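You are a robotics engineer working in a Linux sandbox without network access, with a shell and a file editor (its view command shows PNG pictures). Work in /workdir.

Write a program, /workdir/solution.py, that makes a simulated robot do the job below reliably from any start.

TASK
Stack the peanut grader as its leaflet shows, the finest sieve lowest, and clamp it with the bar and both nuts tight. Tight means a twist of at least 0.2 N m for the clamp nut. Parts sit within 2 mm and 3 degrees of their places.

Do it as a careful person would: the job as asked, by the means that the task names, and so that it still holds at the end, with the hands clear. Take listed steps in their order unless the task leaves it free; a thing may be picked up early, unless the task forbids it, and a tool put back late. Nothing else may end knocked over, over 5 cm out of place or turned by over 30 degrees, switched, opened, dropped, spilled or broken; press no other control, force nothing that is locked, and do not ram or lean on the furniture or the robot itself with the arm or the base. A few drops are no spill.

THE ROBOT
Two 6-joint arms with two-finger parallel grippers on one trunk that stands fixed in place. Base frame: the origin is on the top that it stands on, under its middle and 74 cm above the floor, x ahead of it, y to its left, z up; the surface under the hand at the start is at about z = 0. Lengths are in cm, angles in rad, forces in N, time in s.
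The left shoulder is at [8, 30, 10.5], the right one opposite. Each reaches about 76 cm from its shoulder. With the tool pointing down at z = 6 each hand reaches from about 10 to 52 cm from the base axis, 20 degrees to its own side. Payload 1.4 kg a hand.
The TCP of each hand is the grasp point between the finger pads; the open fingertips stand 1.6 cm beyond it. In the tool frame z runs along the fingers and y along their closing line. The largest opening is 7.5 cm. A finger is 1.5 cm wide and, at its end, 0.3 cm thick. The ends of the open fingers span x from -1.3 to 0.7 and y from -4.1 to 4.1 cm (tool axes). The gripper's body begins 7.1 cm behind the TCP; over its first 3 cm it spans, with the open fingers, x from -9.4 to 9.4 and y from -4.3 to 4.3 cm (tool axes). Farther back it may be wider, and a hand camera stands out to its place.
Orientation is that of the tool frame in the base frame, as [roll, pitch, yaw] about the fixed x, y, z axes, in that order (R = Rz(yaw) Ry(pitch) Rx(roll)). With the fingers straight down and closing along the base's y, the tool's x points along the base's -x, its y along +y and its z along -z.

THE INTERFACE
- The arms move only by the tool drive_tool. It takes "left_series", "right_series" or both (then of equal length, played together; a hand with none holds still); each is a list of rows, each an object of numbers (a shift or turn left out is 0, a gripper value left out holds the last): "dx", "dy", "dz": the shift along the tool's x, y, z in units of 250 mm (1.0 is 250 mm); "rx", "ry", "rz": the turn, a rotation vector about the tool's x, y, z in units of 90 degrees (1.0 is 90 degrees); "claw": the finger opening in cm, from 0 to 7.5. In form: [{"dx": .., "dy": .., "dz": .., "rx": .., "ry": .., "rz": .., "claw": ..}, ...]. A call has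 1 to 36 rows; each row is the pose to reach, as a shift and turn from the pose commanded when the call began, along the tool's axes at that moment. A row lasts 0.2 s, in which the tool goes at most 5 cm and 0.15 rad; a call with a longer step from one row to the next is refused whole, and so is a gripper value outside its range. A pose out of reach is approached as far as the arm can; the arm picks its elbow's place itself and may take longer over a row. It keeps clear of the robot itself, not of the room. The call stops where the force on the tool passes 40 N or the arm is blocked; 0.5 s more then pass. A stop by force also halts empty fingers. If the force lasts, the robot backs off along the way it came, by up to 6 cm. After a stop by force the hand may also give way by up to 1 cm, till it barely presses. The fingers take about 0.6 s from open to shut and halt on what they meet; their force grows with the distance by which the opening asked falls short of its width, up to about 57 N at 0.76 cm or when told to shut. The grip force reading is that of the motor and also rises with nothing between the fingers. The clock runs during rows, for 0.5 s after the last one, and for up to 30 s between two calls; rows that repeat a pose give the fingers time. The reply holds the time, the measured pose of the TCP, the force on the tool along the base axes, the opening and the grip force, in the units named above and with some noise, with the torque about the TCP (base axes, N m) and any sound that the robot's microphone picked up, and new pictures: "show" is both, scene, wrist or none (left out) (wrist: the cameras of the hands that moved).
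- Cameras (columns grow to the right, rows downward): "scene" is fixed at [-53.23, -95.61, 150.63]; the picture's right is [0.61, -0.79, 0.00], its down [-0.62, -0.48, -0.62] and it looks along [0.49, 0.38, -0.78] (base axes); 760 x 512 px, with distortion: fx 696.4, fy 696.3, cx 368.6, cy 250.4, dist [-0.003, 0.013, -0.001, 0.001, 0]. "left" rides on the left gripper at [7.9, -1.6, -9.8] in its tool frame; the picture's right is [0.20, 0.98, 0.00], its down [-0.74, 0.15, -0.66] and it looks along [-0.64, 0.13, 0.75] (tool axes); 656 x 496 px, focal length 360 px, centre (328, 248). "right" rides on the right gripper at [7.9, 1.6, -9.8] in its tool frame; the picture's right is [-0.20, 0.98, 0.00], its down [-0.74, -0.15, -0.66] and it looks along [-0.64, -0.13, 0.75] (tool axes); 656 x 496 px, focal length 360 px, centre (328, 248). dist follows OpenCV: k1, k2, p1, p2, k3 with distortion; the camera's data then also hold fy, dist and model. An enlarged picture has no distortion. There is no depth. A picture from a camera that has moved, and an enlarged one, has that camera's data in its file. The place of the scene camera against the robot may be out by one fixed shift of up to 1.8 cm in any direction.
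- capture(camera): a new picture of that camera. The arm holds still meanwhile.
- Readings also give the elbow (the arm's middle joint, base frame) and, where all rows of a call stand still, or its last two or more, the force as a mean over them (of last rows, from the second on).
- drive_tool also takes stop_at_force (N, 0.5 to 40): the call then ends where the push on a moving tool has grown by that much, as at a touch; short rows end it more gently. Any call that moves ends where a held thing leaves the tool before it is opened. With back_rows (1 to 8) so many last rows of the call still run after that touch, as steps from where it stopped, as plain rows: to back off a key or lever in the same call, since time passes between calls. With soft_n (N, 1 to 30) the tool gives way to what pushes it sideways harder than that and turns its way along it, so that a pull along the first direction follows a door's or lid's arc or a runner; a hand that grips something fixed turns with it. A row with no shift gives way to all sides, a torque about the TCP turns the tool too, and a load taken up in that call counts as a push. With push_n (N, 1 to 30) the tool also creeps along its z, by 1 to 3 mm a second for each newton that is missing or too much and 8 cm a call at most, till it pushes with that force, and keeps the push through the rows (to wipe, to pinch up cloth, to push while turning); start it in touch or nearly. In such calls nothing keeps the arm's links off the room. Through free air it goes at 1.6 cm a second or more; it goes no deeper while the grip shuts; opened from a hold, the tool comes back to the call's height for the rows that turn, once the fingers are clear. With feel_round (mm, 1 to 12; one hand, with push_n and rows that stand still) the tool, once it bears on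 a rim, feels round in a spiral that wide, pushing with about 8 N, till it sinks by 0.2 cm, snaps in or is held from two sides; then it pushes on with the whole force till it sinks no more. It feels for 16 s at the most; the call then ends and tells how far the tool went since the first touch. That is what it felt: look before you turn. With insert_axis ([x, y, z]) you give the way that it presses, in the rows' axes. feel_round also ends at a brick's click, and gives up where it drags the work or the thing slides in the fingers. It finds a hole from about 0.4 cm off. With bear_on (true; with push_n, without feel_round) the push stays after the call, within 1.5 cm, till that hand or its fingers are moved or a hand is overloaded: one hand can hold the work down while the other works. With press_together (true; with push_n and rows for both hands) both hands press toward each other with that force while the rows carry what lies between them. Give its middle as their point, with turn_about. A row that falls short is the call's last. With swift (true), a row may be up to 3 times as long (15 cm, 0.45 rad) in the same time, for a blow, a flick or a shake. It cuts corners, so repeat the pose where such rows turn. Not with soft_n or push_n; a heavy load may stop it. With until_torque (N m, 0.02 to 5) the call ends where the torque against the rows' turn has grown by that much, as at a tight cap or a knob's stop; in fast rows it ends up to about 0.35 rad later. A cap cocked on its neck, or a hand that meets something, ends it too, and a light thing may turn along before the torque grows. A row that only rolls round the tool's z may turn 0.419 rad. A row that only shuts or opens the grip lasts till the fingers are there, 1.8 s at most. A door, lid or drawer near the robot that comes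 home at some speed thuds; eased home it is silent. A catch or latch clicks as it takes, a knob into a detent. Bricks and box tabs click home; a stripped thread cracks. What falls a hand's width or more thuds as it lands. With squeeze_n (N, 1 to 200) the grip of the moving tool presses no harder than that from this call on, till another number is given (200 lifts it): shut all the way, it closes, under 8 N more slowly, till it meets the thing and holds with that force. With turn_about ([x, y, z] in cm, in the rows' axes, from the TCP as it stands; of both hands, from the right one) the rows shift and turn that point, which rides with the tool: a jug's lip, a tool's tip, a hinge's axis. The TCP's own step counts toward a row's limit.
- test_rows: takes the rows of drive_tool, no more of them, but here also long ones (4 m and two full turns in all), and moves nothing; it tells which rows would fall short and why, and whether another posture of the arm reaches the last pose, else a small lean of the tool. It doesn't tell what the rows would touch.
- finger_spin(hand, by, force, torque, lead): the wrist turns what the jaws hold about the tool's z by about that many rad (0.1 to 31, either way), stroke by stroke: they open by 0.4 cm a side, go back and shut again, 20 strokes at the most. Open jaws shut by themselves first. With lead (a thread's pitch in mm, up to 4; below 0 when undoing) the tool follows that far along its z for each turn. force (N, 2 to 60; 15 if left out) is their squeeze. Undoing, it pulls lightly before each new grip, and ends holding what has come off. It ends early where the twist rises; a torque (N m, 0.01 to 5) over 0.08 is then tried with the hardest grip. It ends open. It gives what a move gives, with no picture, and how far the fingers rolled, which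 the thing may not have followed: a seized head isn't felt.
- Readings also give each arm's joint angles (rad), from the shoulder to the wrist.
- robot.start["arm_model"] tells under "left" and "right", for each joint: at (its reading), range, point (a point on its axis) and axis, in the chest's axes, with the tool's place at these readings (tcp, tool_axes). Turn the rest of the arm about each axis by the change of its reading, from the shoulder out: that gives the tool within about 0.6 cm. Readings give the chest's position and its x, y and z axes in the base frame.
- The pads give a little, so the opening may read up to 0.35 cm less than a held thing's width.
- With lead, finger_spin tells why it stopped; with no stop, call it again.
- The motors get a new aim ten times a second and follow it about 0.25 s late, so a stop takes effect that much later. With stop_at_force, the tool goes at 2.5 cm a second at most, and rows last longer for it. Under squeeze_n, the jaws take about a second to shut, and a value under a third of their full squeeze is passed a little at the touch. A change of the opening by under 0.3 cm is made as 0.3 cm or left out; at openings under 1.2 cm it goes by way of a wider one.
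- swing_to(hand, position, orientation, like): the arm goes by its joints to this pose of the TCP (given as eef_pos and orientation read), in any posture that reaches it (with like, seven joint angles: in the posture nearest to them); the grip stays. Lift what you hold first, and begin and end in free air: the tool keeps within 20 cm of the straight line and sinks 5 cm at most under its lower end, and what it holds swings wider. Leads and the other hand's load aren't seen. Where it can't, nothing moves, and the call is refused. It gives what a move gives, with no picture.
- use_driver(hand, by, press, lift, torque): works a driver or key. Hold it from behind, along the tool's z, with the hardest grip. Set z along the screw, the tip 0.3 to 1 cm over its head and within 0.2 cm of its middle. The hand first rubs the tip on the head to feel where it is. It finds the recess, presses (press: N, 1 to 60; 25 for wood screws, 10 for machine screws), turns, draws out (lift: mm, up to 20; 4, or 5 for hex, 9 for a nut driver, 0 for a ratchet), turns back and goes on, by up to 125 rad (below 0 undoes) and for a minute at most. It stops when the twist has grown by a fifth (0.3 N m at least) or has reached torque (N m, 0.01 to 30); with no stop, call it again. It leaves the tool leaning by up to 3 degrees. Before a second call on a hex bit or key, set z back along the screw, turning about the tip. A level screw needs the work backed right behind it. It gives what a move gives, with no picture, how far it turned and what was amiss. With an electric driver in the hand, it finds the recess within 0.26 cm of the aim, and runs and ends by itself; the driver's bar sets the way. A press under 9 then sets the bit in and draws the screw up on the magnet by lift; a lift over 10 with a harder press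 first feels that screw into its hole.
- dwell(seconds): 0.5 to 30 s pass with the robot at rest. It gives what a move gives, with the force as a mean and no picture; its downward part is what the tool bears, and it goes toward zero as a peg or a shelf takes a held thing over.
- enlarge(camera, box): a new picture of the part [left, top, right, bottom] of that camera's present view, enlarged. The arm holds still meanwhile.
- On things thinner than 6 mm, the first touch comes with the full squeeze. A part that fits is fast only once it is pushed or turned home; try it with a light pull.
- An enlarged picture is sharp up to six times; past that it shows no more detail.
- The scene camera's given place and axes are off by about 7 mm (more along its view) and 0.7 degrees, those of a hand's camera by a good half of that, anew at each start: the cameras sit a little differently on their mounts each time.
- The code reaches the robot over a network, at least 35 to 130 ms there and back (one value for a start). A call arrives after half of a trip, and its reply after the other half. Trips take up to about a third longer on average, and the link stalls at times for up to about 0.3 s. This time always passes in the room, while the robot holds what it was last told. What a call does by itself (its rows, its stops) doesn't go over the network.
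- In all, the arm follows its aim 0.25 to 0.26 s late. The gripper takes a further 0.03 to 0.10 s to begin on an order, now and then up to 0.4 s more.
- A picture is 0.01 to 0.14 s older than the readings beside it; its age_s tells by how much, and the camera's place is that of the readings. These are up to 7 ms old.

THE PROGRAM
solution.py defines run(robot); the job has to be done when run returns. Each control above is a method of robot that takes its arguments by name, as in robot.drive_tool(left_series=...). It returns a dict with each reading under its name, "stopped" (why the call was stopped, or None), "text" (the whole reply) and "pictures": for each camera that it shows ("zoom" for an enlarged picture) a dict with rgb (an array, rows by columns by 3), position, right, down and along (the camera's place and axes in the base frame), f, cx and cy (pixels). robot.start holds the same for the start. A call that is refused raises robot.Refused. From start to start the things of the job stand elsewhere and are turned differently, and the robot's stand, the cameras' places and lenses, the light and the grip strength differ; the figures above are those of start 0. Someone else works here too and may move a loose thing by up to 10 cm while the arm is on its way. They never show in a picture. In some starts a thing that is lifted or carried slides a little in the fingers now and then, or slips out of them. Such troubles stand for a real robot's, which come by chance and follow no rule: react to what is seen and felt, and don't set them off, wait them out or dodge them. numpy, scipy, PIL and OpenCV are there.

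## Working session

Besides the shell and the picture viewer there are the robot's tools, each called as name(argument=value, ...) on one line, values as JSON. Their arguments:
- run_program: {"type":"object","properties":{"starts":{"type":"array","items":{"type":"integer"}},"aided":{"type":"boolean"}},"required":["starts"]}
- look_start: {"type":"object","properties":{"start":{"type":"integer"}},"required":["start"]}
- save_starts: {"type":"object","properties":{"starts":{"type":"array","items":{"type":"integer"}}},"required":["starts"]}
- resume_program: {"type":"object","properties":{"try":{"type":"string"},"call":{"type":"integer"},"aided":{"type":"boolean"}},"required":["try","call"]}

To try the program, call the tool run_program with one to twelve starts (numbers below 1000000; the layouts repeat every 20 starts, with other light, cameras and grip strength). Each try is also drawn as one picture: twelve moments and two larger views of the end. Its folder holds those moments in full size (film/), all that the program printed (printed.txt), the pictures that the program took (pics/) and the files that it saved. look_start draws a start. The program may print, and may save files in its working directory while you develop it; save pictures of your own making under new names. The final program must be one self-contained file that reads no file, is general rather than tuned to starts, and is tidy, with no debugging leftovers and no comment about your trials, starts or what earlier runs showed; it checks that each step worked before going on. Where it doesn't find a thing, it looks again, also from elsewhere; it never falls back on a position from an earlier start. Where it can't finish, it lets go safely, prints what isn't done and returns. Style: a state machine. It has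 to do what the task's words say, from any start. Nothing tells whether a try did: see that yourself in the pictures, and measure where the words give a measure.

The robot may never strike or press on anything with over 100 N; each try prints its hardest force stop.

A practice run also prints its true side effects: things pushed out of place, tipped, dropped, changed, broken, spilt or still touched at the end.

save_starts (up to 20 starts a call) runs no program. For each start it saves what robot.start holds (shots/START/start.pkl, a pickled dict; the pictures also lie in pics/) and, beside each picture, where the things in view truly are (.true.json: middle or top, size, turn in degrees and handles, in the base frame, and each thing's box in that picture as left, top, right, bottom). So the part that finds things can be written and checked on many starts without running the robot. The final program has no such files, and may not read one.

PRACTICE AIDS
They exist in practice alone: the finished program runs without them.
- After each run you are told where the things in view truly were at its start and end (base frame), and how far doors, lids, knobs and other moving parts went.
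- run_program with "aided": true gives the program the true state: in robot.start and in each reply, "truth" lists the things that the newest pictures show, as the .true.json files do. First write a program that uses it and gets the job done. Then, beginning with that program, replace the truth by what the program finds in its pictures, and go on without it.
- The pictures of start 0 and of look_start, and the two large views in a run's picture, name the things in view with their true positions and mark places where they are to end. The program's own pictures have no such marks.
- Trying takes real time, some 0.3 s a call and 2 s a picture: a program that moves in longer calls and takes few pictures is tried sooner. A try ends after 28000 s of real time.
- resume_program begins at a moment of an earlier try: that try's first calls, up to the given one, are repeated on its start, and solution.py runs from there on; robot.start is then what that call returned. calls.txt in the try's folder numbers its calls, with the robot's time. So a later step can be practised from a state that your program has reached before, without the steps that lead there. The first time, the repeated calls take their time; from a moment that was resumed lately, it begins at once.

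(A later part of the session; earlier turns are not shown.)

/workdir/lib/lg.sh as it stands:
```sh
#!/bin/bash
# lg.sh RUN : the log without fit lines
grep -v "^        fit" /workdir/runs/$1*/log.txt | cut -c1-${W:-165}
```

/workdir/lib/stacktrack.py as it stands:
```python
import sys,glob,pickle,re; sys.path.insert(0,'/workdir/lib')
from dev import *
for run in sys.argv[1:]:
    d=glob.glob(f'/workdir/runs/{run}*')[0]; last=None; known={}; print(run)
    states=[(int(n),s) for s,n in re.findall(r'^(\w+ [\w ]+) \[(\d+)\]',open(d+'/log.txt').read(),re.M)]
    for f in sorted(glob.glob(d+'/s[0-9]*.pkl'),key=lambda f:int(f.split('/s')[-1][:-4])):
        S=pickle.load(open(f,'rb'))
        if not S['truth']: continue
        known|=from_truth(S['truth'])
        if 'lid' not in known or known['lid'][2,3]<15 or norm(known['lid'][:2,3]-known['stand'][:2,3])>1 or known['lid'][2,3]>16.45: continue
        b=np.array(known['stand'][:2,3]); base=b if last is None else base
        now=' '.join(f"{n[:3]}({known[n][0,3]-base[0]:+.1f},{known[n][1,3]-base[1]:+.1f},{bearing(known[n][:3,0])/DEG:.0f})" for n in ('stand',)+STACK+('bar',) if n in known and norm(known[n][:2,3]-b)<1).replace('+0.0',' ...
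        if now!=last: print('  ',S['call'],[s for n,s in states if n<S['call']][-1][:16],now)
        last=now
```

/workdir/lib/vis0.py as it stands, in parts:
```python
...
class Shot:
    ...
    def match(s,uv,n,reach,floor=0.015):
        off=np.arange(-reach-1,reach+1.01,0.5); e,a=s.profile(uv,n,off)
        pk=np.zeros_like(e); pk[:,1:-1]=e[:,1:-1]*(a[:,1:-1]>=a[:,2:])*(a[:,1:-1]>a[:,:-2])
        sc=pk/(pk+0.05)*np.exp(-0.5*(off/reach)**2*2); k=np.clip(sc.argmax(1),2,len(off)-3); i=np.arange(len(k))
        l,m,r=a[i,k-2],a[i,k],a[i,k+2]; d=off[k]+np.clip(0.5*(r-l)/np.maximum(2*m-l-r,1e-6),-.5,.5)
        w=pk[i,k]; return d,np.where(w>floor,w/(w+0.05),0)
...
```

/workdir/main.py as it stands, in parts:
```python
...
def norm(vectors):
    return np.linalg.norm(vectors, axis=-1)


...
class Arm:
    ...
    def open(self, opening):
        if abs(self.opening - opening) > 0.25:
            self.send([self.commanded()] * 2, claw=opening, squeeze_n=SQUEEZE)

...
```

View /workdir/view/a.png

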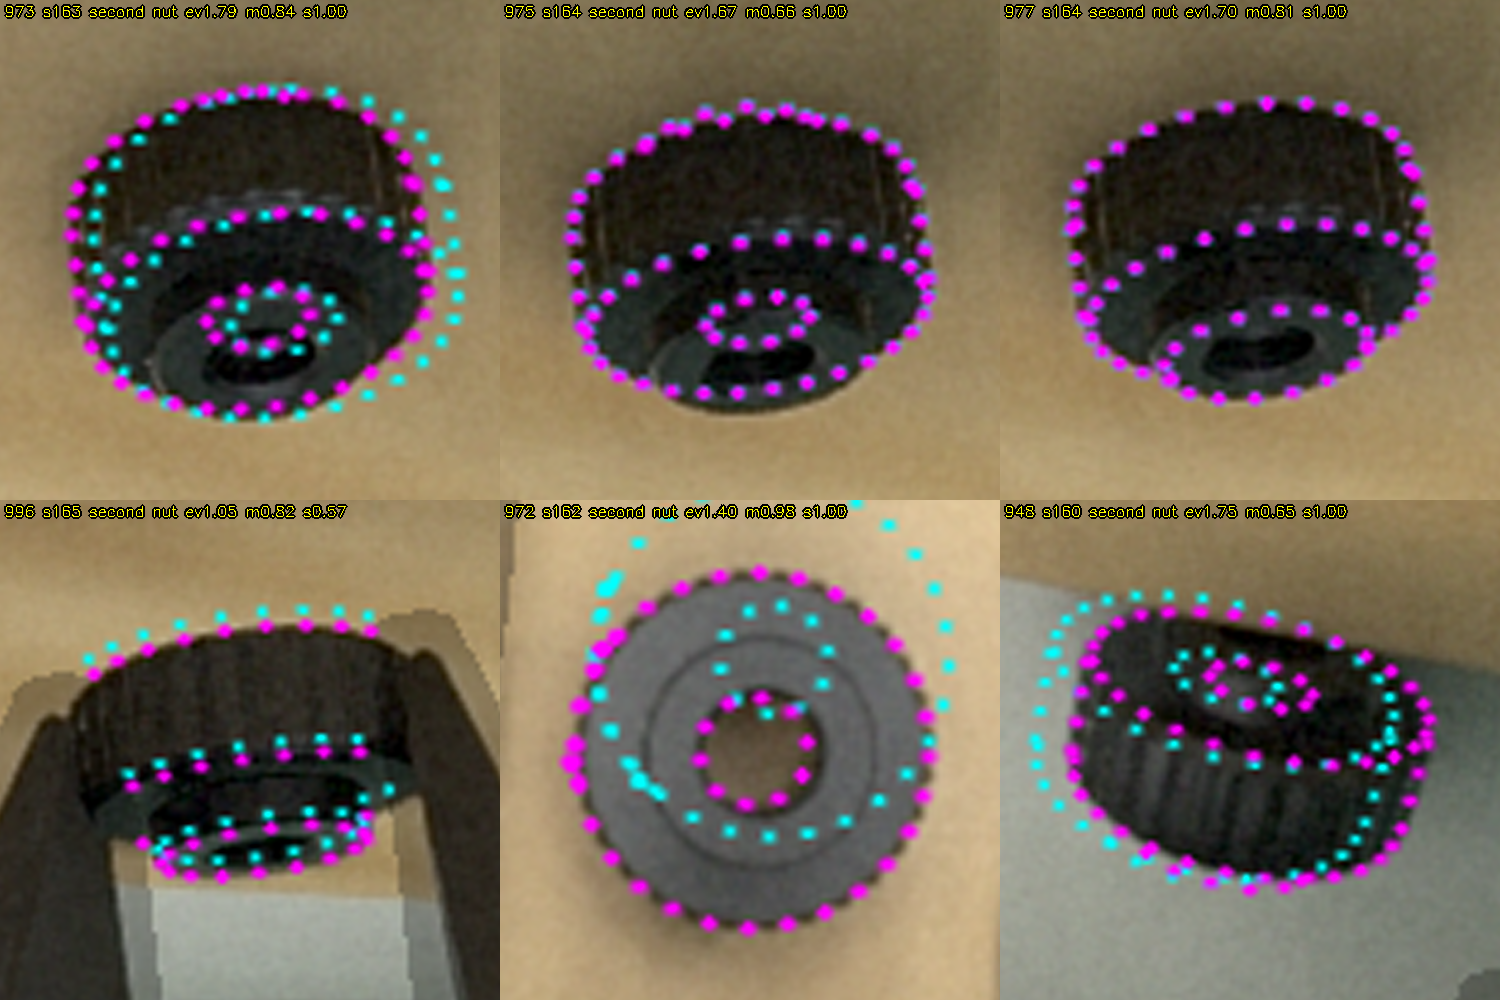

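```bash
cd /workdir; W=150 lib/lg.sh 045_start109 | awk '/\[5[2-9][0-9]\]|\[48[0-9]\]/{p=1} /reach second/{p=0} p' | cut -c1-140 | head -90; python lib/stacktrack.py 045_start109 045_start147 045_start143 045_start154 2>&1 | sed -E 's/,-?[0-9]+\)/)/g' | cut -c1-150
```

```text
turn_nut first nut [481] t=921 cpu=83 real=1561
        settle 0 calls [0.03 0.11 0.01] -> [0.03 0.11 0.01] [-0.05 -0.1   0.04]
    shut [482] 2.66
    shut [483] 2.58
    relax [484] twist 0.12 F [-2.8, -6.2, 0.1] grip 26.2
turn_nut first nut [487] t=936 cpu=83 real=1598
    placed [488] first nut [-6.85  0.06 19.37] tilt 0.5 TRUE [-7.03  0.01 19.35] tilt 0
        settle 0 calls [ 0.03 -0.08 -0.07] -> [ 0.03 -0.08 -0.07] [-0.14  0.06 -0.03]
    shut [489] 2.71
    shut [490] 2.66
    piece [491] twist 0.17 F [7.4, 1.8, 5.6] grip 26.8 lag [ 0.01 -0.27 -0.27] -0.8
    piece [492] twist 0.12 F [6.4, 1.9, 4.8] grip 27.0 lag [-0.01 -0.21 -0.31] -1.0
    piece [493] twist 0.14 F [4.9, 2.6, 5.5] grip 26.9 lag [-0.   -0.21 -0.32] -0.6
    piece [494] twist 0.18 F [-3.6, -5.3, 0.3] grip 26.9 lag [ 0.02 -0.19 -0.27] -0.6
    piece [495] twist 0.1 F [-3.5, -5.7, 0.3] grip 26.3 lag [ 0.05 -0.15 -0.3 ] -0.6
    piece [496] twist 0.13 F [-2.4, -5.9, 0.2] grip 27.2 lag [ 0.05 -0.14 -0.28] -0.7
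    piece [497] twist 0.12 F [-3.9, -6.9, 0.8] grip 26.9 lag [ 0.05 -0.17 -0.28] -0.8
    relax [497] twist 0.12 F [-3.9, -6.9, 0.8] grip 26.9
turn_nut first nut [500] t=957 cpu=84 real=1660
        settle 0 calls [-0.05 -0.03 -0.06] -> [-0.05 -0.03 -0.06] [-0.02 -0.01  0.18]
    shut [501] 2.66
    shut [502] 2.58
    piece [503] twist 0.13 F [6.1, 1.2, 4.9] grip 26.3 lag [ 0.03 -0.16 -0.3 ] -0.5
    piece [504] twist 0.09 F [5.9, 0.6, 5.2] grip 26.0 lag [ 0.04 -0.14 -0.32] -0.7
    piece [505] twist 0.14 F [4.0, 2.1, 4.3] grip 26.8 lag [ 0.07 -0.11 -0.35] -0.8
    piece [506] twist 0.15 F [-3.6, -5.8, 0.7] grip 25.7 lag [ 0.11 -0.11 -0.31] -0.6
    piece [507] twist 0.13 F [-2.9, -5.0, -0.7] grip 25.7 lag [ 0.13 -0.15 -0.31] -0.6
    piece [508] twist 0.1 F [-2.9, -4.9, 0.1] grip 26.1 lag [ 0.16 -0.17 -0.31] -1.0
    piece [509] twist 0.13 F [-2.6, -6.8, -0.2] grip 26.0 lag [ 0.15 -0.17 -0.3 ] -0.9
    relax [509] twist 0.13 F [-2.6, -6.8, -0.2] grip 26.0
turn_nut first nut [512] t=977 cpu=84 real=1723
        settle 0 calls [0.04 0.01 0.04] -> [0.04 0.01 0.04] [ 0.09 -0.01 -0.29]
    shut [513] 2.71
    shut [514] 2.66
    piece [515] twist 0.13 F [6.7, 1.0, 4.8] grip 27.1 lag [ 0.02 -0.1  -0.09] -0.7
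    piece [516] twist 0.14 F [5.4, 1.0, 5.3] grip 26.9 lag [ 0.08 -0.06 -0.09] -0.7
    piece [517] twist 0.11 F [4.9, 2.6, 4.8] grip 27.2 lag [ 0.13 -0.05 -0.13] -0.4
    piece [518] twist 0.15 F [-3.1, -5.5, -0.2] grip 27.3 lag [ 0.19 -0.08 -0.06] -0.6
    piece [519] twist 0.13 F [-2.7, -4.9, 0.5] grip 27.2 lag [ 0.23 -0.12 -0.08] -0.5
    piece [520] twist 0.13 F [-3.8, -6.2, 0.0] grip 26.8 lag [ 0.23 -0.18 -0.08] -0.6
    piece [521] twist 0.13 F [-2.2, -6.3, -0.6] grip 26.5 lag [ 0.21 -0.18 -0.07] -0.7
    relax [521] twist 0.13 F [-2.2, -6.3, -0.6] grip 26.5
turn_nut first nut [524] t=998 cpu=84 real=1783
    placed [525] first nut [-6.96  0.13 19.42] tilt 0.5 TRUE [-7.03  0.01 19.25] tilt 0
        settle 1 calls [ 0.13  0.04 -0.16] -> [ 0.09  0.01 -0.16] [-0.02 -0.12 -0.  ]
    shut [527] 2.66
    shut [528] 2.59
    piece [529] twist 0.16 F [6.3, 1.2, 5.1] grip 26.6 lag [ 0.15 -0.09 -0.25] -0.5
    piece [530] twist 0.17 F [4.9, 2.0, 4.7] grip 26.9 lag [ 0.18 -0.06 -0.26] -0.3
    piece [531] twist 0.16 F [4.7, 2.5, 5.8] grip 26.7 lag [ 0.2  -0.03 -0.27] -0.4
    piece [532] twist 0.14 F [-3.5, -5.2, -4.2] grip 26.9 lag [ 0.24 -0.04 -0.22] -0.5
    piece [533] twist 0.14 F [-3.0, -4.9, -4.1] grip 26.3 lag [ 0.26 -0.06 -0.22] -1.0
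    piece [534] twist 0.13 F [-2.7, -5.3, 1.0] grip 26.7 lag [ 0.25 -0.08 -0.23] -1.1
    piece [535] twist 0.14 F [-3.4, -6.4, 0.1] grip 26.3 lag [ 0.24 -0.09 -0.22] -1.1
    relax [535] twist 0.14 F [-3.4, -6.4, 0.1] grip 26.3
turn_nut first nut [538] t=1020 cpu=84 real=1846
        settle 0 calls [-0.07  0.05 -0.06] -> [-0.07  0.05 -0.06] [-0.04  0.19  0.04]
    shut [539] 2.71
    shut [540] 2.66
    piece [541] twist 0.12 F [6.4, 1.6, 5.4] grip 26.9 lag [ 0.15 -0.09 -0.17] -0.8
    piece [542] twist 0.13 F [5.1, 1.9, 5.2] grip 26.9 lag [ 0.17 -0.05 -0.2 ] -0.8
    piece [543] twist 0.16 F [4.5, 2.4, 5.3] grip 26.9 lag [ 0.22 -0.04 -0.23] -0.4
    piece [544] twist 0.12 F [-4.0, -5.8, 0.9] grip 26.8 lag [ 0.24 -0.05 -0.16] -1.0
    piece [545] twist 0.13 F [-3.1, -4.6, -0.1] grip 27.0 lag [ 0.25 -0.06 -0.2 ] -0.7
    piece [546] twist 0.15 F [-3.3, -5.9, 0.5] grip 26.4 lag [ 0.26 -0.07 -0.17] -1.0
    piece [547] twist 0.15 F [-3.9, -6.8, -0.8] grip 26.6 lag [ 0.25 -0.1  -0.17] -0.8
    relax [547] twist 0.15 F [-3.9, -6.8, -0.8] grip 26.6
turn_nut first nut [550] t=1040 cpu=84 real=1908
        settle 0 calls [-0.04 -0.08 -0.14] -> [-0.04 -0.08 -0.14] [-0.03  0.11 -0.16]
    shut [551] 2.67
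    shut [552] 2.59
    piece [553] twist 0.12 F [6.1, 2.0, 4.7] grip 26.4 lag [ 0.15 -0.15 -0.25] -0.8
    piece [554] twist 0.12 F [4.8, 1.1, 4.2] grip 26.1 lag [ 0.12 -0.11 -0.26] -0.7
    piece [555] twist 0.14 F [4.3, 1.8, 4.9] grip 26.4 lag [ 0.14 -0.07 -0.3 ] -0.5
    piece [556] twist 0.14 F [-2.9, -4.2, -0.3] grip 26.1 lag [ 0.2  -0.09 -0.25] -0.7
    piece [557] twist 0.13 F [-3.1, -4.9, 0.0] grip 26.5 lag [ 0.22 -0.08 -0.24] -0.8
    piece [558] twist 0.24 F [-1.9, -7.0, 0.8] grip 26.1 lag [ 0.22 -0.07 -0.24] -1.2
    piece [559] twist 0.36 F [-2.9, -6.2, 0.0] grip 26.2 lag [ 0.21 -0.08 -0.24] -1.6
    relax [559] twist 0.36 F [-2.9, -6.2, 0.0] grip 26.2
turn_nut first nut [562] t=1061 cpu=84 real=1972
    placed [563] first nut [-6.85  0.15 19.15] tilt 0.6 TRUE [-7.03  0.01 19.15] tilt 0
        settle 3 calls [-0.19 -0.18  0.08] -> [ 0.   -0.07  0.02] [-0.06 -0.05 -0.09]
    shut [567] 2.71
    shut [568] 2.64
    piece [569] twist 0.26 F [6.8, 0.9, 4.5] grip 33.0 lag [ 0.02 -0.07 -0.04] -1.1
    shut [570] 2.56
    piece [571] twist 0.4 F [6.6, -1.0, 5.4] grip 34.2 lag [ 0.15  0.1  -0.15] -1.1
    shut [572] 2.59
      [573 drive_tool] stopped in row 4 (right hand): the held thing left the tool; the commanded pose is now the measured one stopped in ro
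  TROUBLE right arm: stopped in row 4 (right hand): the held thing left the tool; the commanded pose is now the measured one
045_start109
   271 lower lid sta(0,0) pan(0,0) blu(0,0) gre(-.1,0) yel(-.1,0) red(-.2,0) lid(-.1,-.1)
   328 thread bar sta(0,0) pan(0,0) blu(0,0) gre(-.1,0) yel(-.1,0) red(-.2,0) lid(-.1,-.1) bar(-.2,-.2)
   333 thread bar sta(0,0) pan(0,0) blu(0,0) gre(-.1,0) yel(-.1,0) red(-.2,0) lid(-.1,-.1) bar(-.1,-.1)
   340 thread bar sta(0,0) pan(0,0) blu(0,0) gre(-.1,0) yel(-.1,0) red(-.2,0) lid(-.1,-.1) bar(-.1,0)
   342 thread bar sta(0,0) pan(0,0) blu(0,0) gre(-.1,0) yel(-.1,0) red(-.2,0) lid(-.1,-.1) bar(0,0)
   345 let_down bar sta(0,0) pan(0,0) blu(0,0) gre(-.1,0) yel(-.1,0) red(-.2,0) lid(-.1,-.1) bar(-.1,+.1)
   349 let_down bar sta(0,0) pan(0,0) blu(0,0) gre(-.1,0) yel(-.1,0) red(-.2,0) lid(-.1,-.1) bar(0,+.1)
   384 start_nut first  sta(0,0) pan(0,0) blu(0,0) gre(-.1,0) yel(-.2,0) red(-.2,0) lid(-.2,-.1) bar(-.1,+.1)
   525 turn_nut first n sta(0,0) pan(0,0) blu(0,0) gre(-.1,0) yel(-.1,0) red(-.2,0) lid(-.2,-.1) bar(-.1,+.1)
   579 take_nut first n sta(0,0) pan(0,0) blu(0,0) gre(-.1,0) yel(-.1,+.1) red(-.2,+.1) lid(-.2,+.1) bar(-.1,+.1)
045_start147
   279 lower lid sta(0,0) pan(0,0) blu(0,0) gre(0,0) yel(0,0) red(0,-.1) lid(0,-.1)
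   290 inspect lid sta(0,0) pan(0,0) blu(0,0) gre(0,0) yel(0,0) red(-.1,0) lid(-.2,0)
   304 carry bar sta(0,0) pan(0,0) blu(0,0) gre(0,0) yel(0,0) red(-.1,0) lid(-.2,0) bar(-.4,0)
   327 grasp bar sta(0,0) pan(0,0) blu(0,0) gre(0,0) yel(0,0) red(-.1,0) lid(-.2,0) bar(-.3,+.1)
   329 carry bar sta(0,0) pan(0,0) blu(0,0) gre(0,0) yel(0,0) red(-.1,0) lid(-.2,0)
   337 thread bar sta(0,0) pan(0,0) blu(0,0) gre(0,0) yel(0,0) red(-.1,0) lid(-.2,0) bar(+.1,-.4)
   343 thread bar sta(0,0) pan(0,0) blu(0,0) gre(0,0) yel(0,0) red(-.1,0) lid(-.2,0) bar(-.1,-.1)
   348 let_down bar sta(0,0) pan(0,0) blu(0,0) gre(0,0) yel(0,0) red(-.1,0) lid(-.2,0) bar(0,-.1)
   350 let_down bar sta(0,0) pan(0,0) blu(0,0) gre(0,0) yel(0,0) red(-.1,0) lid(-.2,0) bar(-.1,-.1)
   352 let_down bar sta(0,0) pan(0,0) blu(0,0) gre(0,0) yel(0,0) red(-.1,0) lid(-.2,0) bar(0,0)
   410 turn_nut first n sta(0,0) pan(0,0) blu(0,0) gre(0,0) yel(-.1,0) red(-.1,0) lid(-.2,0) bar(0,0)
   469 turn_nut first n sta(0,0) pan(0,0) blu(0,0) gre(0,0) yel(-.1,0) red(-.1,0) lid(-.2,0) bar(-.1,0)
   488 turn_nut first n sta(-.1,0) pan(0,0) blu(0,0) gre(0,0) yel(-.1,0) red(-.1,0) lid(-.2,0) bar(-.1,0)
   617 grasp second nut sta(-.1,0) pan(0,-.1) blu(0,0) gre(0,0) yel(-.1,0) red(-.1,0) lid(-.2,0) bar(-.1,0)
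   627 align second nut sta(-.1,0) pan(0,0) blu(0,0) gre(0,0) yel(-.1,0) red(-.1,0) lid(-.2,0) bar(-.1,0)
   678 turn_nut second  sta(-.1,0) pan(0,-.1) blu(0,0) gre(0,0) yel(-.1,0) red(-.1,0) lid(-.2,0) bar(-.1,0)
   698 turn_nut second  sta(0,0) pan(0,-.1) blu(0,0) gre(0,0) yel(-.1,0) red(-.1,0) lid(-.2,0) bar(-.1,0)
045_start143
   499 lower lid sta(0,0) pan(0,0) blu(0,+.1) gre(+.1,0) yel(0,-.1) red(0,0) lid(-.1,-.1)
   517 carry bar sta(0,0) pan(0,0) blu(0,+.1) gre(+.1,0) yel(0,-.1) red(0,0) lid(-.1,-.1) bar(-.4,+.1)
   525 align bar sta(0,0) pan(0,0) blu(0,+.1) gre(+.1,0) yel(0,-.1) red(0,0) lid(-.1,-.1) bar(-.3,+.1)
   527 lower bar sta(0,0) pan(0,0) blu(0,+.1) gre(+.1,0) yel(0,-.1) red(0,0) lid(-.1,-.1) bar(-.2,+.1)
   543 grasp bar sta(0,0) pan(0,0) blu(0,+.1) gre(+.1,0) yel(0,-.1) red(0,0) lid(-.1,-.1) bar(-.1,0)
   545 carry bar sta(0,0) pan(0,0) blu(0,+.1) gre(+.1,0) yel(0,-.1) red(0,0) lid(-.1,-.1)
   557 thread bar sta(0,0) pan(0,0) blu(0,+.1) gre(+.1,0) yel(0,-.1) red(0,0) lid(-.1,-.1) bar(+.3,0)
   564 thread bar sta(0,0) pan(0,0) blu(0,+.1) gre(+.1,0) yel(0,-.1) red(0,0) lid(-.1,-.1) bar(+.2,-.2)
   566 thread bar sta(0,0) pan(0,0) blu(0,+.1) gre(+.1,0) yel(0,-.1) red(0,0) lid(-.1,-.1) bar(+.4,-.4)
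   568 thread bar sta(0,0) pan(0,0) blu(0,+.1) gre(+.1,0) yel(0,-.1) red(0,0) lid(-.1,-.1) bar(0,+.1)
   571 let_down bar sta(0,0) pan(0,0) blu(0,+.1) gre(+.1,0) yel(0,-.1) red(0,0) lid(-.1,-.1) bar(0,-.1)
   573 let_down bar sta(0,0) pan(0,0) blu(0,+.1) gre(+.1,0) yel(0,-.1) red(0,0) lid(-.1,-.1) bar(+.1,-.1)
   610 start_nut first  sta(0,0) pan(0,0) blu(0,+.1) gre(0,0) yel(0,-.1) red(-.1,0) lid(-.1,-.1) bar(+.1,-.1)
   679 turn_nut first n sta(0,-.1) pan(0,0) blu(0,+.1) gre(0,0) yel(0,-.1) red(-.1,0) lid(-.1,-.1) bar(+.1,-.1)
   785 turn_nut first n sta(0,-.1) pan(0,0) blu(0,0) gre(+.1,0) yel(0,-.1) red(-.1,0) lid(-.1,-.1) bar(+.1,-.1)
   843 start_nut second sta(0,-.1) pan(0,0) blu(0,0) gre(0,0) yel(0,-.1) red(-.1,0) lid(-.1,-.1) bar(0,-.1)
   892 turn_nut second  sta(0,-.1) pan(0,0) blu(0,0) gre(0,0) yel(0,-.1) red(-.1,0) lid(-.1,0) bar(0,-.1)
   1051 turn_nut second  sta(0,-.1) pan(0,0) blu(0,0) gre(0,0) yel(0,-.1) red(-.1,0) lid(-.1,0) bar(+.1,-.1)
045_start154
   266 lower lid sta(0,0) pan(0,+.1) blu(0,+.1) gre(0,+.1) yel(0,0) red(0,0) lid(0,-.1)
   308 thread bar sta(0,0) pan(0,+.1) blu(0,+.1) gre(0,+.1) yel(0,0) red(0,0) lid(0,-.1) bar(+.2,-.2)
   322 thread bar sta(0,0) pan(0,+.1) blu(0,+.1) gre(0,+.1) yel(0,0) red(0,0) lid(0,-.1) bar(0,-.1)
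   329 thread bar sta(0,0) pan(0,+.1) blu(0,+.1) gre(0,+.1) yel(0,0) red(0,0) lid(0,-.1) bar(+.1,-.2)
   331 thread bar sta(0,0) pan(0,+.1) blu(0,+.1) gre(0,+.1) yel(0,0) red(0,0) lid(0,-.1) bar(0,-.1)
   332 let_down bar sta(0,0) pan(0,+.1) blu(0,+.1) gre(0,+.1) yel(0,0) red(0,0) lid(0,-.1) bar(-.1,-.1)
   336 let_down bar sta(0,0) pan(0,+.1) blu(0,+.1) gre(0,+.1) yel(0,0) red(0,0) lid(0,-.1) bar(0,0)
   338 let_down bar sta(0,0) pan(0,+.1) blu(0,+.1) gre(0,+.1) yel(0,0) red(0,0) lid(0,-.1) bar(0,-.1)
   490 turn_nut first n sta(0,0) pan(0,0) blu(0,+.1) gre(0,+.1) yel(0,0) red(0,0) lid(0,-.1) bar(0,-.1)
   681 turn_nut second  sta(0,0) pan(0,0) blu(0,+.1) gre(0,+.1) yel(0,0) red(-.1,0) lid(0,-.1) bar(0,-.1)
   768 turn_nut second  sta(0,0) pan(0,0) blu(0,+.1) gre(0,+.1) yel(0,0) red(-.1,0) lid(0,-.1) bar(0,-.1)
```

```bash
cd /workdir; grep -n -i "nut" src/20_shapes.py; grep -n "def nut_shape" -A22 src/20_shapes.py; grep -n "^class Fit" -A36 src/50_vision.py; grep -n "^def scan" -A45 src/50_vision.py
```

```text
7:LID_HEIGHT, BAR_HEIGHT, NUT_HEIGHT, NUT_RADIUS = 2.8, 1.2, 1.4, 1.4
11:NUTS = ("first nut", "second nut")
12:PARTS = STACK + ("bar",) + NUTS
139:def nut_shape():
140:    head = Tube(0.43, NUT_RADIUS, 0.4, NUT_HEIGHT)
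142:                 [circle(1.37, NUT_HEIGHT - 0.01, 28), circle(1.37, 0.41, 28), circle(0.83, 0, 16), circle(0.42, NUT_HEIGHT - 0.03, 10)],
144:                 {"black": np.vstack([circle(0.9, NUT_HEIGHT, 10), circle(NUT_RADIUS, 0.9, 12), circle(1.1, 0.4, 10)]),
145:                  "not black": np.vstack([circle(2.2, 0, 12), circle(2.2, NUT_HEIGHT, 12)])},
146:                 np.column_stack([circle(0.7, 0.7, 6)[:, :3], np.full(6, 0.7)]), NUT_HEIGHT, NUT_RADIUS)
179:          **{name: ring_shape(name) for name in SIEVES}, **{name: nut_shape() for name in NUTS}}
139:def nut_shape():
140-    head = Tube(0.43, NUT_RADIUS, 0.4, NUT_HEIGHT)
141-    return Shape([head, Tube(0.43, 0.85, 0, 0.4)],
142-                 [circle(1.37, NUT_HEIGHT - 0.01, 28), circle(1.37, 0.41, 28), circle(0.83, 0, 16), circle(0.42, NUT_HEIGHT - 0.03, 10)],
143-                 [(head, 4)],
144-                 {"black": np.vstack([circle(0.9, NUT_HEIGHT, 10), circle(NUT_RADIUS, 0.9, 12), circle(1.1, 0.4, 10)]),
145-                  "not black": np.vstack([circle(2.2, 0, 12), circle(2.2, NUT_HEIGHT, 12)])},
146-                 np.column_stack([circle(0.7, 0.7, 6)[:, :3], np.full(6, 0.7)]), NUT_HEIGHT, NUT_RADIUS)
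147-
148-
149-def stand_shape():
150-    posts = [Tube(0, 0.69, PLATE_TOP, SHOULDER, x) for x in (POST_X, -POST_X)]
151-    studs = [Tube(0, 0.39, SHOULDER, POST_TOP - 0.3, x) for x in (POST_X, -POST_X)]
152-    edges = [rectangle(9.46, 6.21, PLATE_TOP - GRAZE, 30, 20), rectangle(9.46, 6.21, 0, 15, 10)]
153-    edges += [circle(radius, z, 32) for radius in (4.74, 5.24) for z in (PLATE_TOP, PLATE_TOP + COLLAR)]
154-    edges += [circle(radius, z, 10, x) for x in (POST_X, -POST_X)
155-              for radius, z in ((0.69, SHOULDER), (0.69, PLATE_TOP), (0.3, POST_TOP))]
156-    slate = [rectangle(8.6, 5.5, PLATE_TOP, 8, 5), circle(3.0, PLATE_TOP, 10)]
157-    return Shape([Box(9.46, 6.21, 0, PLATE_TOP - GRAZE), Tube(4.74, 5.24, 1.0, PLATE_TOP + COLLAR)] + posts + studs,
158-                 edges, [(post, 24) for post in posts] + [(stud, 4) for stud in studs],
159-                 {"slate": np.vstack(slate), "not slate": rectangle(10.6, 7.3, 0, 9, 6)},
160-                 None, POST_TOP, 11.4, False)
161-
246:class Fit:
247-    """A step of a shape, its covariance, the evidence for it, and the shares of edges matched and in view.
248-
249-    Evidence and merit tell what a thing is; sharpness and closeness, which trust colours less, tell just where.
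250-    """
251-    step: np.ndarray
252-    covariance: np.ndarray
253-    evidence: float = -1.0
254-    sharpness: float = -1.0
255-    matched: float = 0.0
256-    seen: float = 0.0
257-    frame: np.ndarray = None
258-    mistaken: bool = False
259-
260-    @property
261-    def merit(self):
262-        return self.evidence + 1.5 * self.matched * self.seen
263-
264-    @property
265-    def closeness(self):
266-        return self.sharpness + 1.5 * self.matched * self.seen
267-
268-
269-def spread(shift, lift, tilt, yaw):
270-    return np.diag(np.square([shift, shift, lift, tilt * DEG, tilt * DEG, yaw * DEG]))
271-
272-
273-def locate(shot, scene, names, covariance, frame=None, shapes=SHAPES, rough=False):
274-    """Find things near their places in the scene; covariance is that of the frame that they move with."""
275-    frame = scene[names[0]] if frame is None else frame
276-    overlay = Overlay(shot, scene, names, frame[:3, 3], shapes, cropped=names == ["bar"] and not rough)
277-    prior = np.linalg.inv(covariance)
278-    points, _, _, rates = overlay.project(np.zeros(6))
279-    inside = norm(shot.pixels(points) - shot.centre) < 1.3 * norm(shot.centre)
280-    if inside.sum() < 8:
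281-        return Fit(np.zeros(6), covariance, frame=frame)
282-    metric = rates[inside].T @ rates[inside] / inside.sum()
311:def scan(shots, name, middle, half, z, count=4, tumbled=False, world=None):
312-    """The likeliest poses of a thing at height z within a rectangle, best first.
313-
314-    With a world, z counts from the board or the table, and only places that are open to the thing count.
315-    """
316-    shape = SHAPES[name]
317-    pace = min(1.0, 0.3 * shape.radius) * (2 if name == "board" else 1)
318-    cell = 14.0
319-    across = np.arange(pace / 2 - cell / 2, cell / 2, pace)
320-    steps = np.zeros((len(across) ** 2, 6))
321-    steps[:, :2] = np.column_stack(grid(across, across))
322-    hits = []
323-    counts = np.ceil(2 * np.asarray(half) / cell)
324-    for x, y in zip(*grid(*(centre + cell * (np.arange(n) - (n - 1) / 2) for centre, n in zip(middle, counts)))):
325-        place = np.array([x, y, z])
326-        views = [(shot, 1.0) for shot in shots]
327-        if world is not None:
328-            steps[:, 2] = BOARD_TOP * (edge_gap(world.things["board"], place + steps[:, :3]) > -0.4 * shape.radius)
329-            views = [(shot, clarity(shot, place + steps[:, :3])) for shot in shots]
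330-            views = [(shot, weights) for shot, weights in views if weights.max() > 0.1]
331-        for rot in attitudes(name, tumbled) if views else ():
332-            sag = (shape.radius if shape.round else 0) * norm(rot[:2, 2]) + shape.height * max(0, -rot[2, 2])
333-            frame, scores = pose(rot, place + sag * UP), 0
334-            for shot, weights in views:
335-                tolerance = max(2.0, 0.8 * pace * shot.focal / max(norm(place - shot.camera[:3, 3]), 12))
336-                scores += weights * Overlay(shot, {name: frame}, [name], place).evidence(steps, tolerance)
337-            frames = shifted(frame, steps[:, :3])
338-            scores *= (world is None or world.is_open(name, frames)) / (0.5 + sum(weights for _, weights in views))
339-            hits += [(scores[index], frames[index]) for index in np.argsort(-scores)[:3] if scores[index] > 0]
340-    poses = []
341-    for _, frame in sorted(hits, key=lambda hit: -hit[0])[:300]:
342-        if len(poses) < count and all(norm(offset(frame, kept) * [1, 1, 0, 7, 7, 7]) > 2.5 for kept in poses):
343-            poses.append(frame)
344-    return poses
345-
346-
347-def finger_shape(opening):
348-    """The outline of the two fingers, in the tool's frame."""
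349-    corners = np.array([[0.68, -0.04, 1.31], [-0.58, -0.03, 1.22], [-4.66, 0.2, -3.31], [0.71, 0.26, 1.5],
350-                        [0.73, 0.76, -1.3], [0.69, 2.39, -5.11], [0.73, 0.34, -5.51]]) + [0, opening / 2, 0]
351-    lines = ((0, 1, 5), (1, 2, 20), (3, 4, 16), (4, 5, 20), (0, 6, 10))
352-    return Shape([], [segment(corners[a] * [1, side, 1], corners[b] * [1, side, 1], count)
353-                      for side in (1, -1) for a, b, count in lines], [], {})
354-
355-
356-def gripper_hulls(opening):
```

```bash
cd /workdir; python - <<'P'
import glob,re,numpy as np
np.set_printoptions(precision=2,suppress=True,linewidth=200)
D={};A={}
for f in sorted(glob.glob('runs/04[025]*/log.txt')+glob.glob('runs/039*/log.txt')):
    L=[l for l in open(f) if not l.startswith('        ')]
    cur=[]
    for i,l in enumerate(L):
        m=re.match(r'\s+placed \[\d+\] (pan|blue|green|yellow|red|lid) \[(.*?)\] tilt (\S+) TRUE \[(.*?)\]',l)
        if m:
            p=np.fromstring(m[2],sep=' ')[:2]; t=np.fromstring(m[4],sep=' ')[:2]; D.setdefault(m[1],[]).append(p-t); cur.append((m[1],p,t))
        elif l.startswith('choose') and cur:
            A.setdefault(cur[-1][0],[]).append((np.linalg.norm(np.mean([c[1] for c in cur],0)),np.linalg.norm(cur[-1][2]))); cur=[]
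        elif l.startswith('reach'): cur=[]
for k in D:
    d=np.array(D[k]); a=np.array(A[k]); print(k,len(d),'rms',np.sqrt((d**2).mean(0)),'max',np.linalg.norm(d,axis=1).max().round(2),'| accepted seen',np.percentile(a[:,0],[50,75,90,100]),'true',np.percentile(a[:,1],[50,75,90,100]))
P
W=150 lib/lg.sh 045_start143 | awk '/^choose blue/{p=1} /^choose yellow/{p=0} p' | grep -v "settle\|shut\|relax\|^carry\|^grasp\|^release\|^align" | cut -c1-170 | sed -E 's/load \[[^]]*\] F \[[^]]*\]//' | head -120
```

```text
pan 28 rms [0.07 0.1 ] max 0.22 | accepted seen [0.07 0.09 0.13 0.2 ] true [0.1  0.1  0.11 0.14]
blue 31 rms [6.5  0.69] max 36.38 | accepted seen [0.07 0.1  0.13 0.15] true [ 0.1   0.14  0.14 36.39]
green 33 rms [0.09 0.08] max 0.25 | accepted seen [0.09 0.11 0.13 0.16] true [0.1  0.1  0.14 0.14]
yellow 38 rms [0.13 0.13] max 0.44 | accepted seen [0.1  0.13 0.15 0.16] true [0.1  0.14 0.14 0.22]
red 47 rms [0.11 0.09] max 0.52 | accepted seen [0.08 0.1  0.14 0.17] true [0.1  0.14 0.22 0.4 ]
lid 28 rms [0.08 0.11] max 0.35 | accepted seen [0.08 0.12 0.14 0.15] true [0.1  0.1  0.14 0.2 ]
choose blue [118] t=268 cpu=38 real=360
reach green [120] t=272 cpu=39 real=365
    plan green right lean 40 side -1.0 pick -25 place [-25.  40.] final True goal [ 40.22 -15.06   8.1 ] slant 0
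    sight [131] [ 9.13  7.07 -3.02] [ 0.68 -1.07 -0.02]  TRUE [ -0.54 -11.36   9.85] tilt 0
    sight [133] [ 5.86  4.98 -2.72] [-0.29  0.29  0.23]  TRUE [-0.1  -7.58  9.65] tilt 0
    sight [135] [ 0.07 -0.03 -1.85] [-0.63 -0.61  0.01]  TRUE [0.06 0.22 8.65] tilt 0
    sight [140] [-0.1   0.   -1.15] [ 0.12 -0.03  0.13]  TRUE [0.2  0.22 7.95] tilt 0
lower green [140] t=304 cpu=41 real=416
    sight [142] [-0.06 -0.16 -0.22] [ 0.04  1.6  -0.45]  TRUE [0.2  0.22 7.15] tilt 0
centre green [142] t=307 cpu=42 real=428
    sight [144] [-0.05 -0.17 -0.37] [-0.47  0.27 -0.03]  TRUE [0.13 0.15 7.25] tilt 0
    sight [150] [-0.1  -0.06 -0.09] [-0.06 -0.04  0.07]  TRUE [0.21 0.08 6.95] tilt 0
inspect green [152] t=320 cpu=43 real=459
    placed [154] green [0.16 0.16 6.88] tilt 0.2 TRUE [0.21 0.08 6.85] tilt 0
    placed [157] green [0.2  0.15 6.87] tilt 0.1 TRUE [0.21 0.08 6.85] tilt 0
reach green [157] t=333 cpu=44 real=472
    plan green right lean 40 side -1.0 pick -30 place [-25.  40.] final True goal [ 40.29 -15.17   8.1 ] slant 0
    sight [168] [ 0.38 -0.1  -3.02] [-0.18 -0.1   0.5 ]  TRUE [-0.2  -0.22  9.85] tilt 0
    sight [175] [-0.11 -0.17 -1.03] [ 0.01  0.26 -0.4 ]  TRUE [-0.01  0.14  7.95] tilt 0
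    sight [181] [ 0.21 -0.1  -1.16] [ 0.03 -0.47 -0.23]  TRUE [-0.07 -0.07  7.95] tilt 0
    sight [187] [ 0.05 -0.03 -1.24] [-0.04 -0.26 -0.16]  TRUE [0.07 0.07 7.95] tilt 0
lower green [187] t=377 cpu=47 real=539
    sight [189] [ 0.02 -0.15 -0.09] [ 0.14  0.22 -0.14]  TRUE [0.07 0.07 6.95] tilt 0
centre green [189] t=380 cpu=47 real=550
    sight [196] [ 0.04 -0.13 -0.07] [ 0.19 -0.1  -0.11]  TRUE [0.14 0.01 6.95] tilt 0
    sight [202] [ 0.08 -0.13 -0.08] [ 0.1  -0.19  0.04]  TRUE [0.14 0.01 6.95] tilt 0
inspect green [204] t=398 cpu=48 real=608
    placed [206] green [0.13 0.03 6.85] tilt 0.2 TRUE [0.14 0.01 6.85] tilt 0
choose green [206] t=402 cpu=48 real=613
reach yellow [208] t=407 cpu=48 real=618
    plan yellow right lean 40 side -1.0 pick 65 place [-25.  40.] final True goal [ 40.26 -15.3   10.85] slant 0
    sight [219] [ 8.96  7.12 -2.91] [ 0.13 -1.07 -0.3 ]  TRUE [ -0.8  -11.8   12.65] tilt 0
    sight [221] [ 5.82  4.98 -2.82] [-0.12 -0.37  0.17]  TRUE [-0.43 -7.95 12.55] tilt 0
    sight [223] [-0.04  0.02 -1.82] [-0.11 -0.27  0.04]  TRUE [-0.41 -0.3  11.55] tilt 0
    sight [230] [ 0.1  -0.13 -1.07] [-0.04  0.   -0.21]  TRUE [-0.55 -0.31 10.65] tilt 0
    sight [232] [ 0.01 -0.12 -1.04] [-0.44  0.33 -0.12]  TRUE [-0.55 -0.31 10.75] tilt 0
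lower yellow [232] t=447 cpu=52 real=685
    sight [234] [-0.4  -0.28 -0.72] [-0.69  1.43 -0.04]  TRUE [-0.43  0.12 10.35] tilt 0
    sight [236] [-0.19 -0.18 -1.78] [-0.47  0.96 -0.13]  TRUE [-0.42 -0.02 11.45] tilt 0
    sight [239] [ 0.04 -0.09 -1.18] [-0.08 -0.1  -0.16]  TRUE [-0.48 -0.24 10.85] tilt 0
lower yellow [239] t=456 cpu=53 real=715
    sight [241] [-0.58 -0.42 -0.68] [-1.03  1.43 -0.12]  TRUE [-0.3   0.41 10.35] tilt 0
    sight [243] [ 0.14 -0.57 -1.89] [-1.57  1.   -0.35]  TRUE [-0.37  0.33 11.45] tilt 0
    sight [246] [-0.13 -0.14 -0.98] [ 0.22  0.28 -0.13]  TRUE [-0.01  0.14 10.65] tilt 0
    sight [252] [ 0.18 -0.06 -1.09] [ 0.16 -0.73 -0.16]  TRUE [ 0.    0.   10.65] tilt 0
    sight [257] [ 0.02 -0.06 -1.15] [-0.15  0.21  0.09]  TRUE [ 0.13  0.15 10.75] tilt 0
lower yellow [257] t=479 cpu=55 real=764
    sight [259] [ 0.13 -0.17 -0.19] [-0.21  0.34 -0.02]  TRUE [0.13 0.15 9.65] tilt 0
centre yellow [259] t=482 cpu=55 real=773
    sight [266] [ 0.16 -0.16 -0.17] [-0.13 -0.14 -0.48]  TRUE [0.13 0.15 9.65] tilt 0
    sight [272] [ 0.09 -0.09 -0.12] [ 0.26 -0.31 -0.24]  TRUE [0.21 0.08 9.65] tilt 0
inspect yellow [274] t=501 cpu=56 real=852
    placed [276] yellow [0.21 0.16 9.63] tilt 0.3 TRUE [0.21 0.08 9.65] tilt 0
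    placed [279] yellow [0.12 0.12 9.66] tilt 0.1 TRUE [0.21 0.08 9.65] tilt 0
reach yellow [279] t=514 cpu=57 real=863
    plan yellow right lean 40 side -1.0 pick -20 place [-25.  40.] final True goal [ 40.35 -15.3   10.85] slant 0
    sight [290] [ 0.26 -0.19 -3.12] [-1.03 -0.52  0.48]  TRUE [-0.07 -0.07 12.55] tilt 0
    sight [297] [ 0.18 -0.09 -1.11] [-0.04  0.65 -0.02]  TRUE [ 0.07 -0.07 10.45] tilt 0
    sight [303] [-0.01 -0.12 -0.88] [ 0.32 -0.65 -0.68]  TRUE [ 0.07  0.07 10.45] tilt 0
lower yellow [303] t=550 cpu=59 real=915
    sight [305] [-0.28 -0.06 -0.3 ] [-0.35  2.58 -1.68]  TRUE [ 0.34  0.38 10.05] tilt 3
centre yellow [305] t=553 cpu=59 real=925
    sight [312] [ 0.05 -0.21 -0.85] [-1.01  0.84  0.28]  TRUE [ 0.4   0.45 10.15] tilt 0
    sight [318] [-0.13 -0.21 -0.25] [-0.35  0.43 -0.58]  TRUE [ 0.53  0.74 10.15] tilt 0
inspect yellow [320] t=571 cpu=60 real=996
    placed [322] yellow [ 0.25  0.4  10.  ] tilt 7.5 TRUE [0.07 0.06 9.96] tilt 7
    placed [325] yellow [0.32 0.4  9.94] tilt 7.1 TRUE [0.07 0.06 9.96] tilt 7
reach yellow [325] t=584 cpu=61 real=1006
    plan yellow right lean 40 side -1.0 pick 0 place [-25.  40.] final True goal [ 40.42 -15.23  10.85] slant 0
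    sight [337] [-0.25 -0.03 -2.99] [-1.75  7.5  -0.23]  TRUE [-0.13 -0.16 12.56] tilt 7
    sight [344] [ 0.07 -0.24 -1.26] [-1.07 -0.33  0.51]  TRUE [-0.15  0.13 10.75] tilt 0
    sight [348] [ 0.31  0.06 -1.13] [ 0.59 -1.02 -0.04]  TRUE [ 0.07 -0.07 10.55] tilt 0
    sight [354] [-0.09 -0.06 -1.  ] [0.1  0.05 0.12]  TRUE [ 0.2   0.22 10.45] tilt 0
lower yellow [354] t=626 cpu=63 real=1057
    sight [356] [-0.63 -0.28 -0.65] [-1.13  2.38 -1.57]  TRUE [ 0.25  0.87 10.15] tilt 3
    sight [358] [-0.53 -0.16 -1.74] [-0.91  1.7  -2.17]  TRUE [ 0.26  0.73 11.25] tilt 3
    sight [365] [ 0.23  0.08 -1.17] [-0.16  0.2   0.74]  TRUE [ 0.13  0.29 10.45] tilt 0
    sight [369] [-0.06 -0.06 -1.06] [ 0.57 -0.19 -0.48]  TRUE [ 0.19  0.51 10.55] tilt 0
lower yellow [369] t=645 cpu=64 real=1095
    sight [371] [-0.77 -0.45 -0.52] [-0.62  2.57  1.2 ]  TRUE [ 0.17  0.94 10.15] tilt 3
    sight [373] [-0.83 -0.21 -2.29] [-0.77  1.97 -0.88]  TRUE [ 0.17  0.94 11.85] tilt 3
    sight [379] [ 0.15 -0.06 -1.13] [0.17 0.58 1.65]  TRUE [ 0.06  0.22 10.65] tilt 0
    sight [384] [ 0.   -0.09 -1.06] [ 0.09 -0.15 -1.05]  TRUE [-0.02  0.42 10.65] tilt 0
lower yellow [384] t=664 cpu=65 real=1130
    sight [386] [ 0.21 -0.03 -0.15] [-0.29  0.3  -0.7 ]  TRUE [-0.01  0.28  9.65] tilt 0
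centre yellow [386] t=667 cpu=66 real=1142
    sight [393] [ 0.15 -0.03 -0.11] [ 0.34 -0.27  0.13]  TRUE [0.05 0.36 9.65] tilt 0
    sight [399] [ 0.15 -0.07 -0.12] [-0.16 -0.53  0.16]  TRUE [0.13 0.29 9.65] tilt 0
inspect yellow [401] t=686 cpu=66 real=1215
    placed [403] yellow [-0.01  0.27  9.69] tilt 0.3 TRUE [0.13 0.29 9.65] tilt 0
    placed [406] yellow [-0.01  0.28  9.66] tilt 0.3 TRUE [0.13 0.29 9.65] tilt 0
reach yellow [406] t=700 cpu=67 real=1227
    plan yellow right lean 40 side -1.0 pick -20 place [-25.  40.] final True goal [ 40.42 -15.06  10.85] slant 0
    sight [417] [ 0.01 -0.1  -3.01] [-0.47  0.55  0.59]  TRUE [-0.15  0.13 12.65] tilt 0
    sight [424] [ 0.03 -0.08 -0.92] [ 0.27 -0.42  0.02]  TRUE [-0.15  0.13 10.55] tilt 0
lower yellow [424] t=729 cpu=69 real=1258
    sight [426] [ 0.18 -0.34 -0.21] [-0.45  0.2   0.08]  TRUE [-0.22  0.06  9.65] tilt 0
centre yellow [426] t=732 cpu=69 real=1268
    sight [433] [-0.02 -0.17 -0.07] [-0.16  0.18 -0.13]  TRUE [0.07 0.07 9.65] tilt 0
    sight [439] [ 0.24 -0.18 -0.26] [ 0.47 -0.34  0.1 ]  TRUE [0.14 0.01 9.75] tilt 0
inspect yellow [441] t=751 cpu=70 real=1329
    placed [443] yellow [ 0.08 -0.01  9.64] tilt 0.2 TRUE [0.14 0.01 9.65] tilt 0
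```

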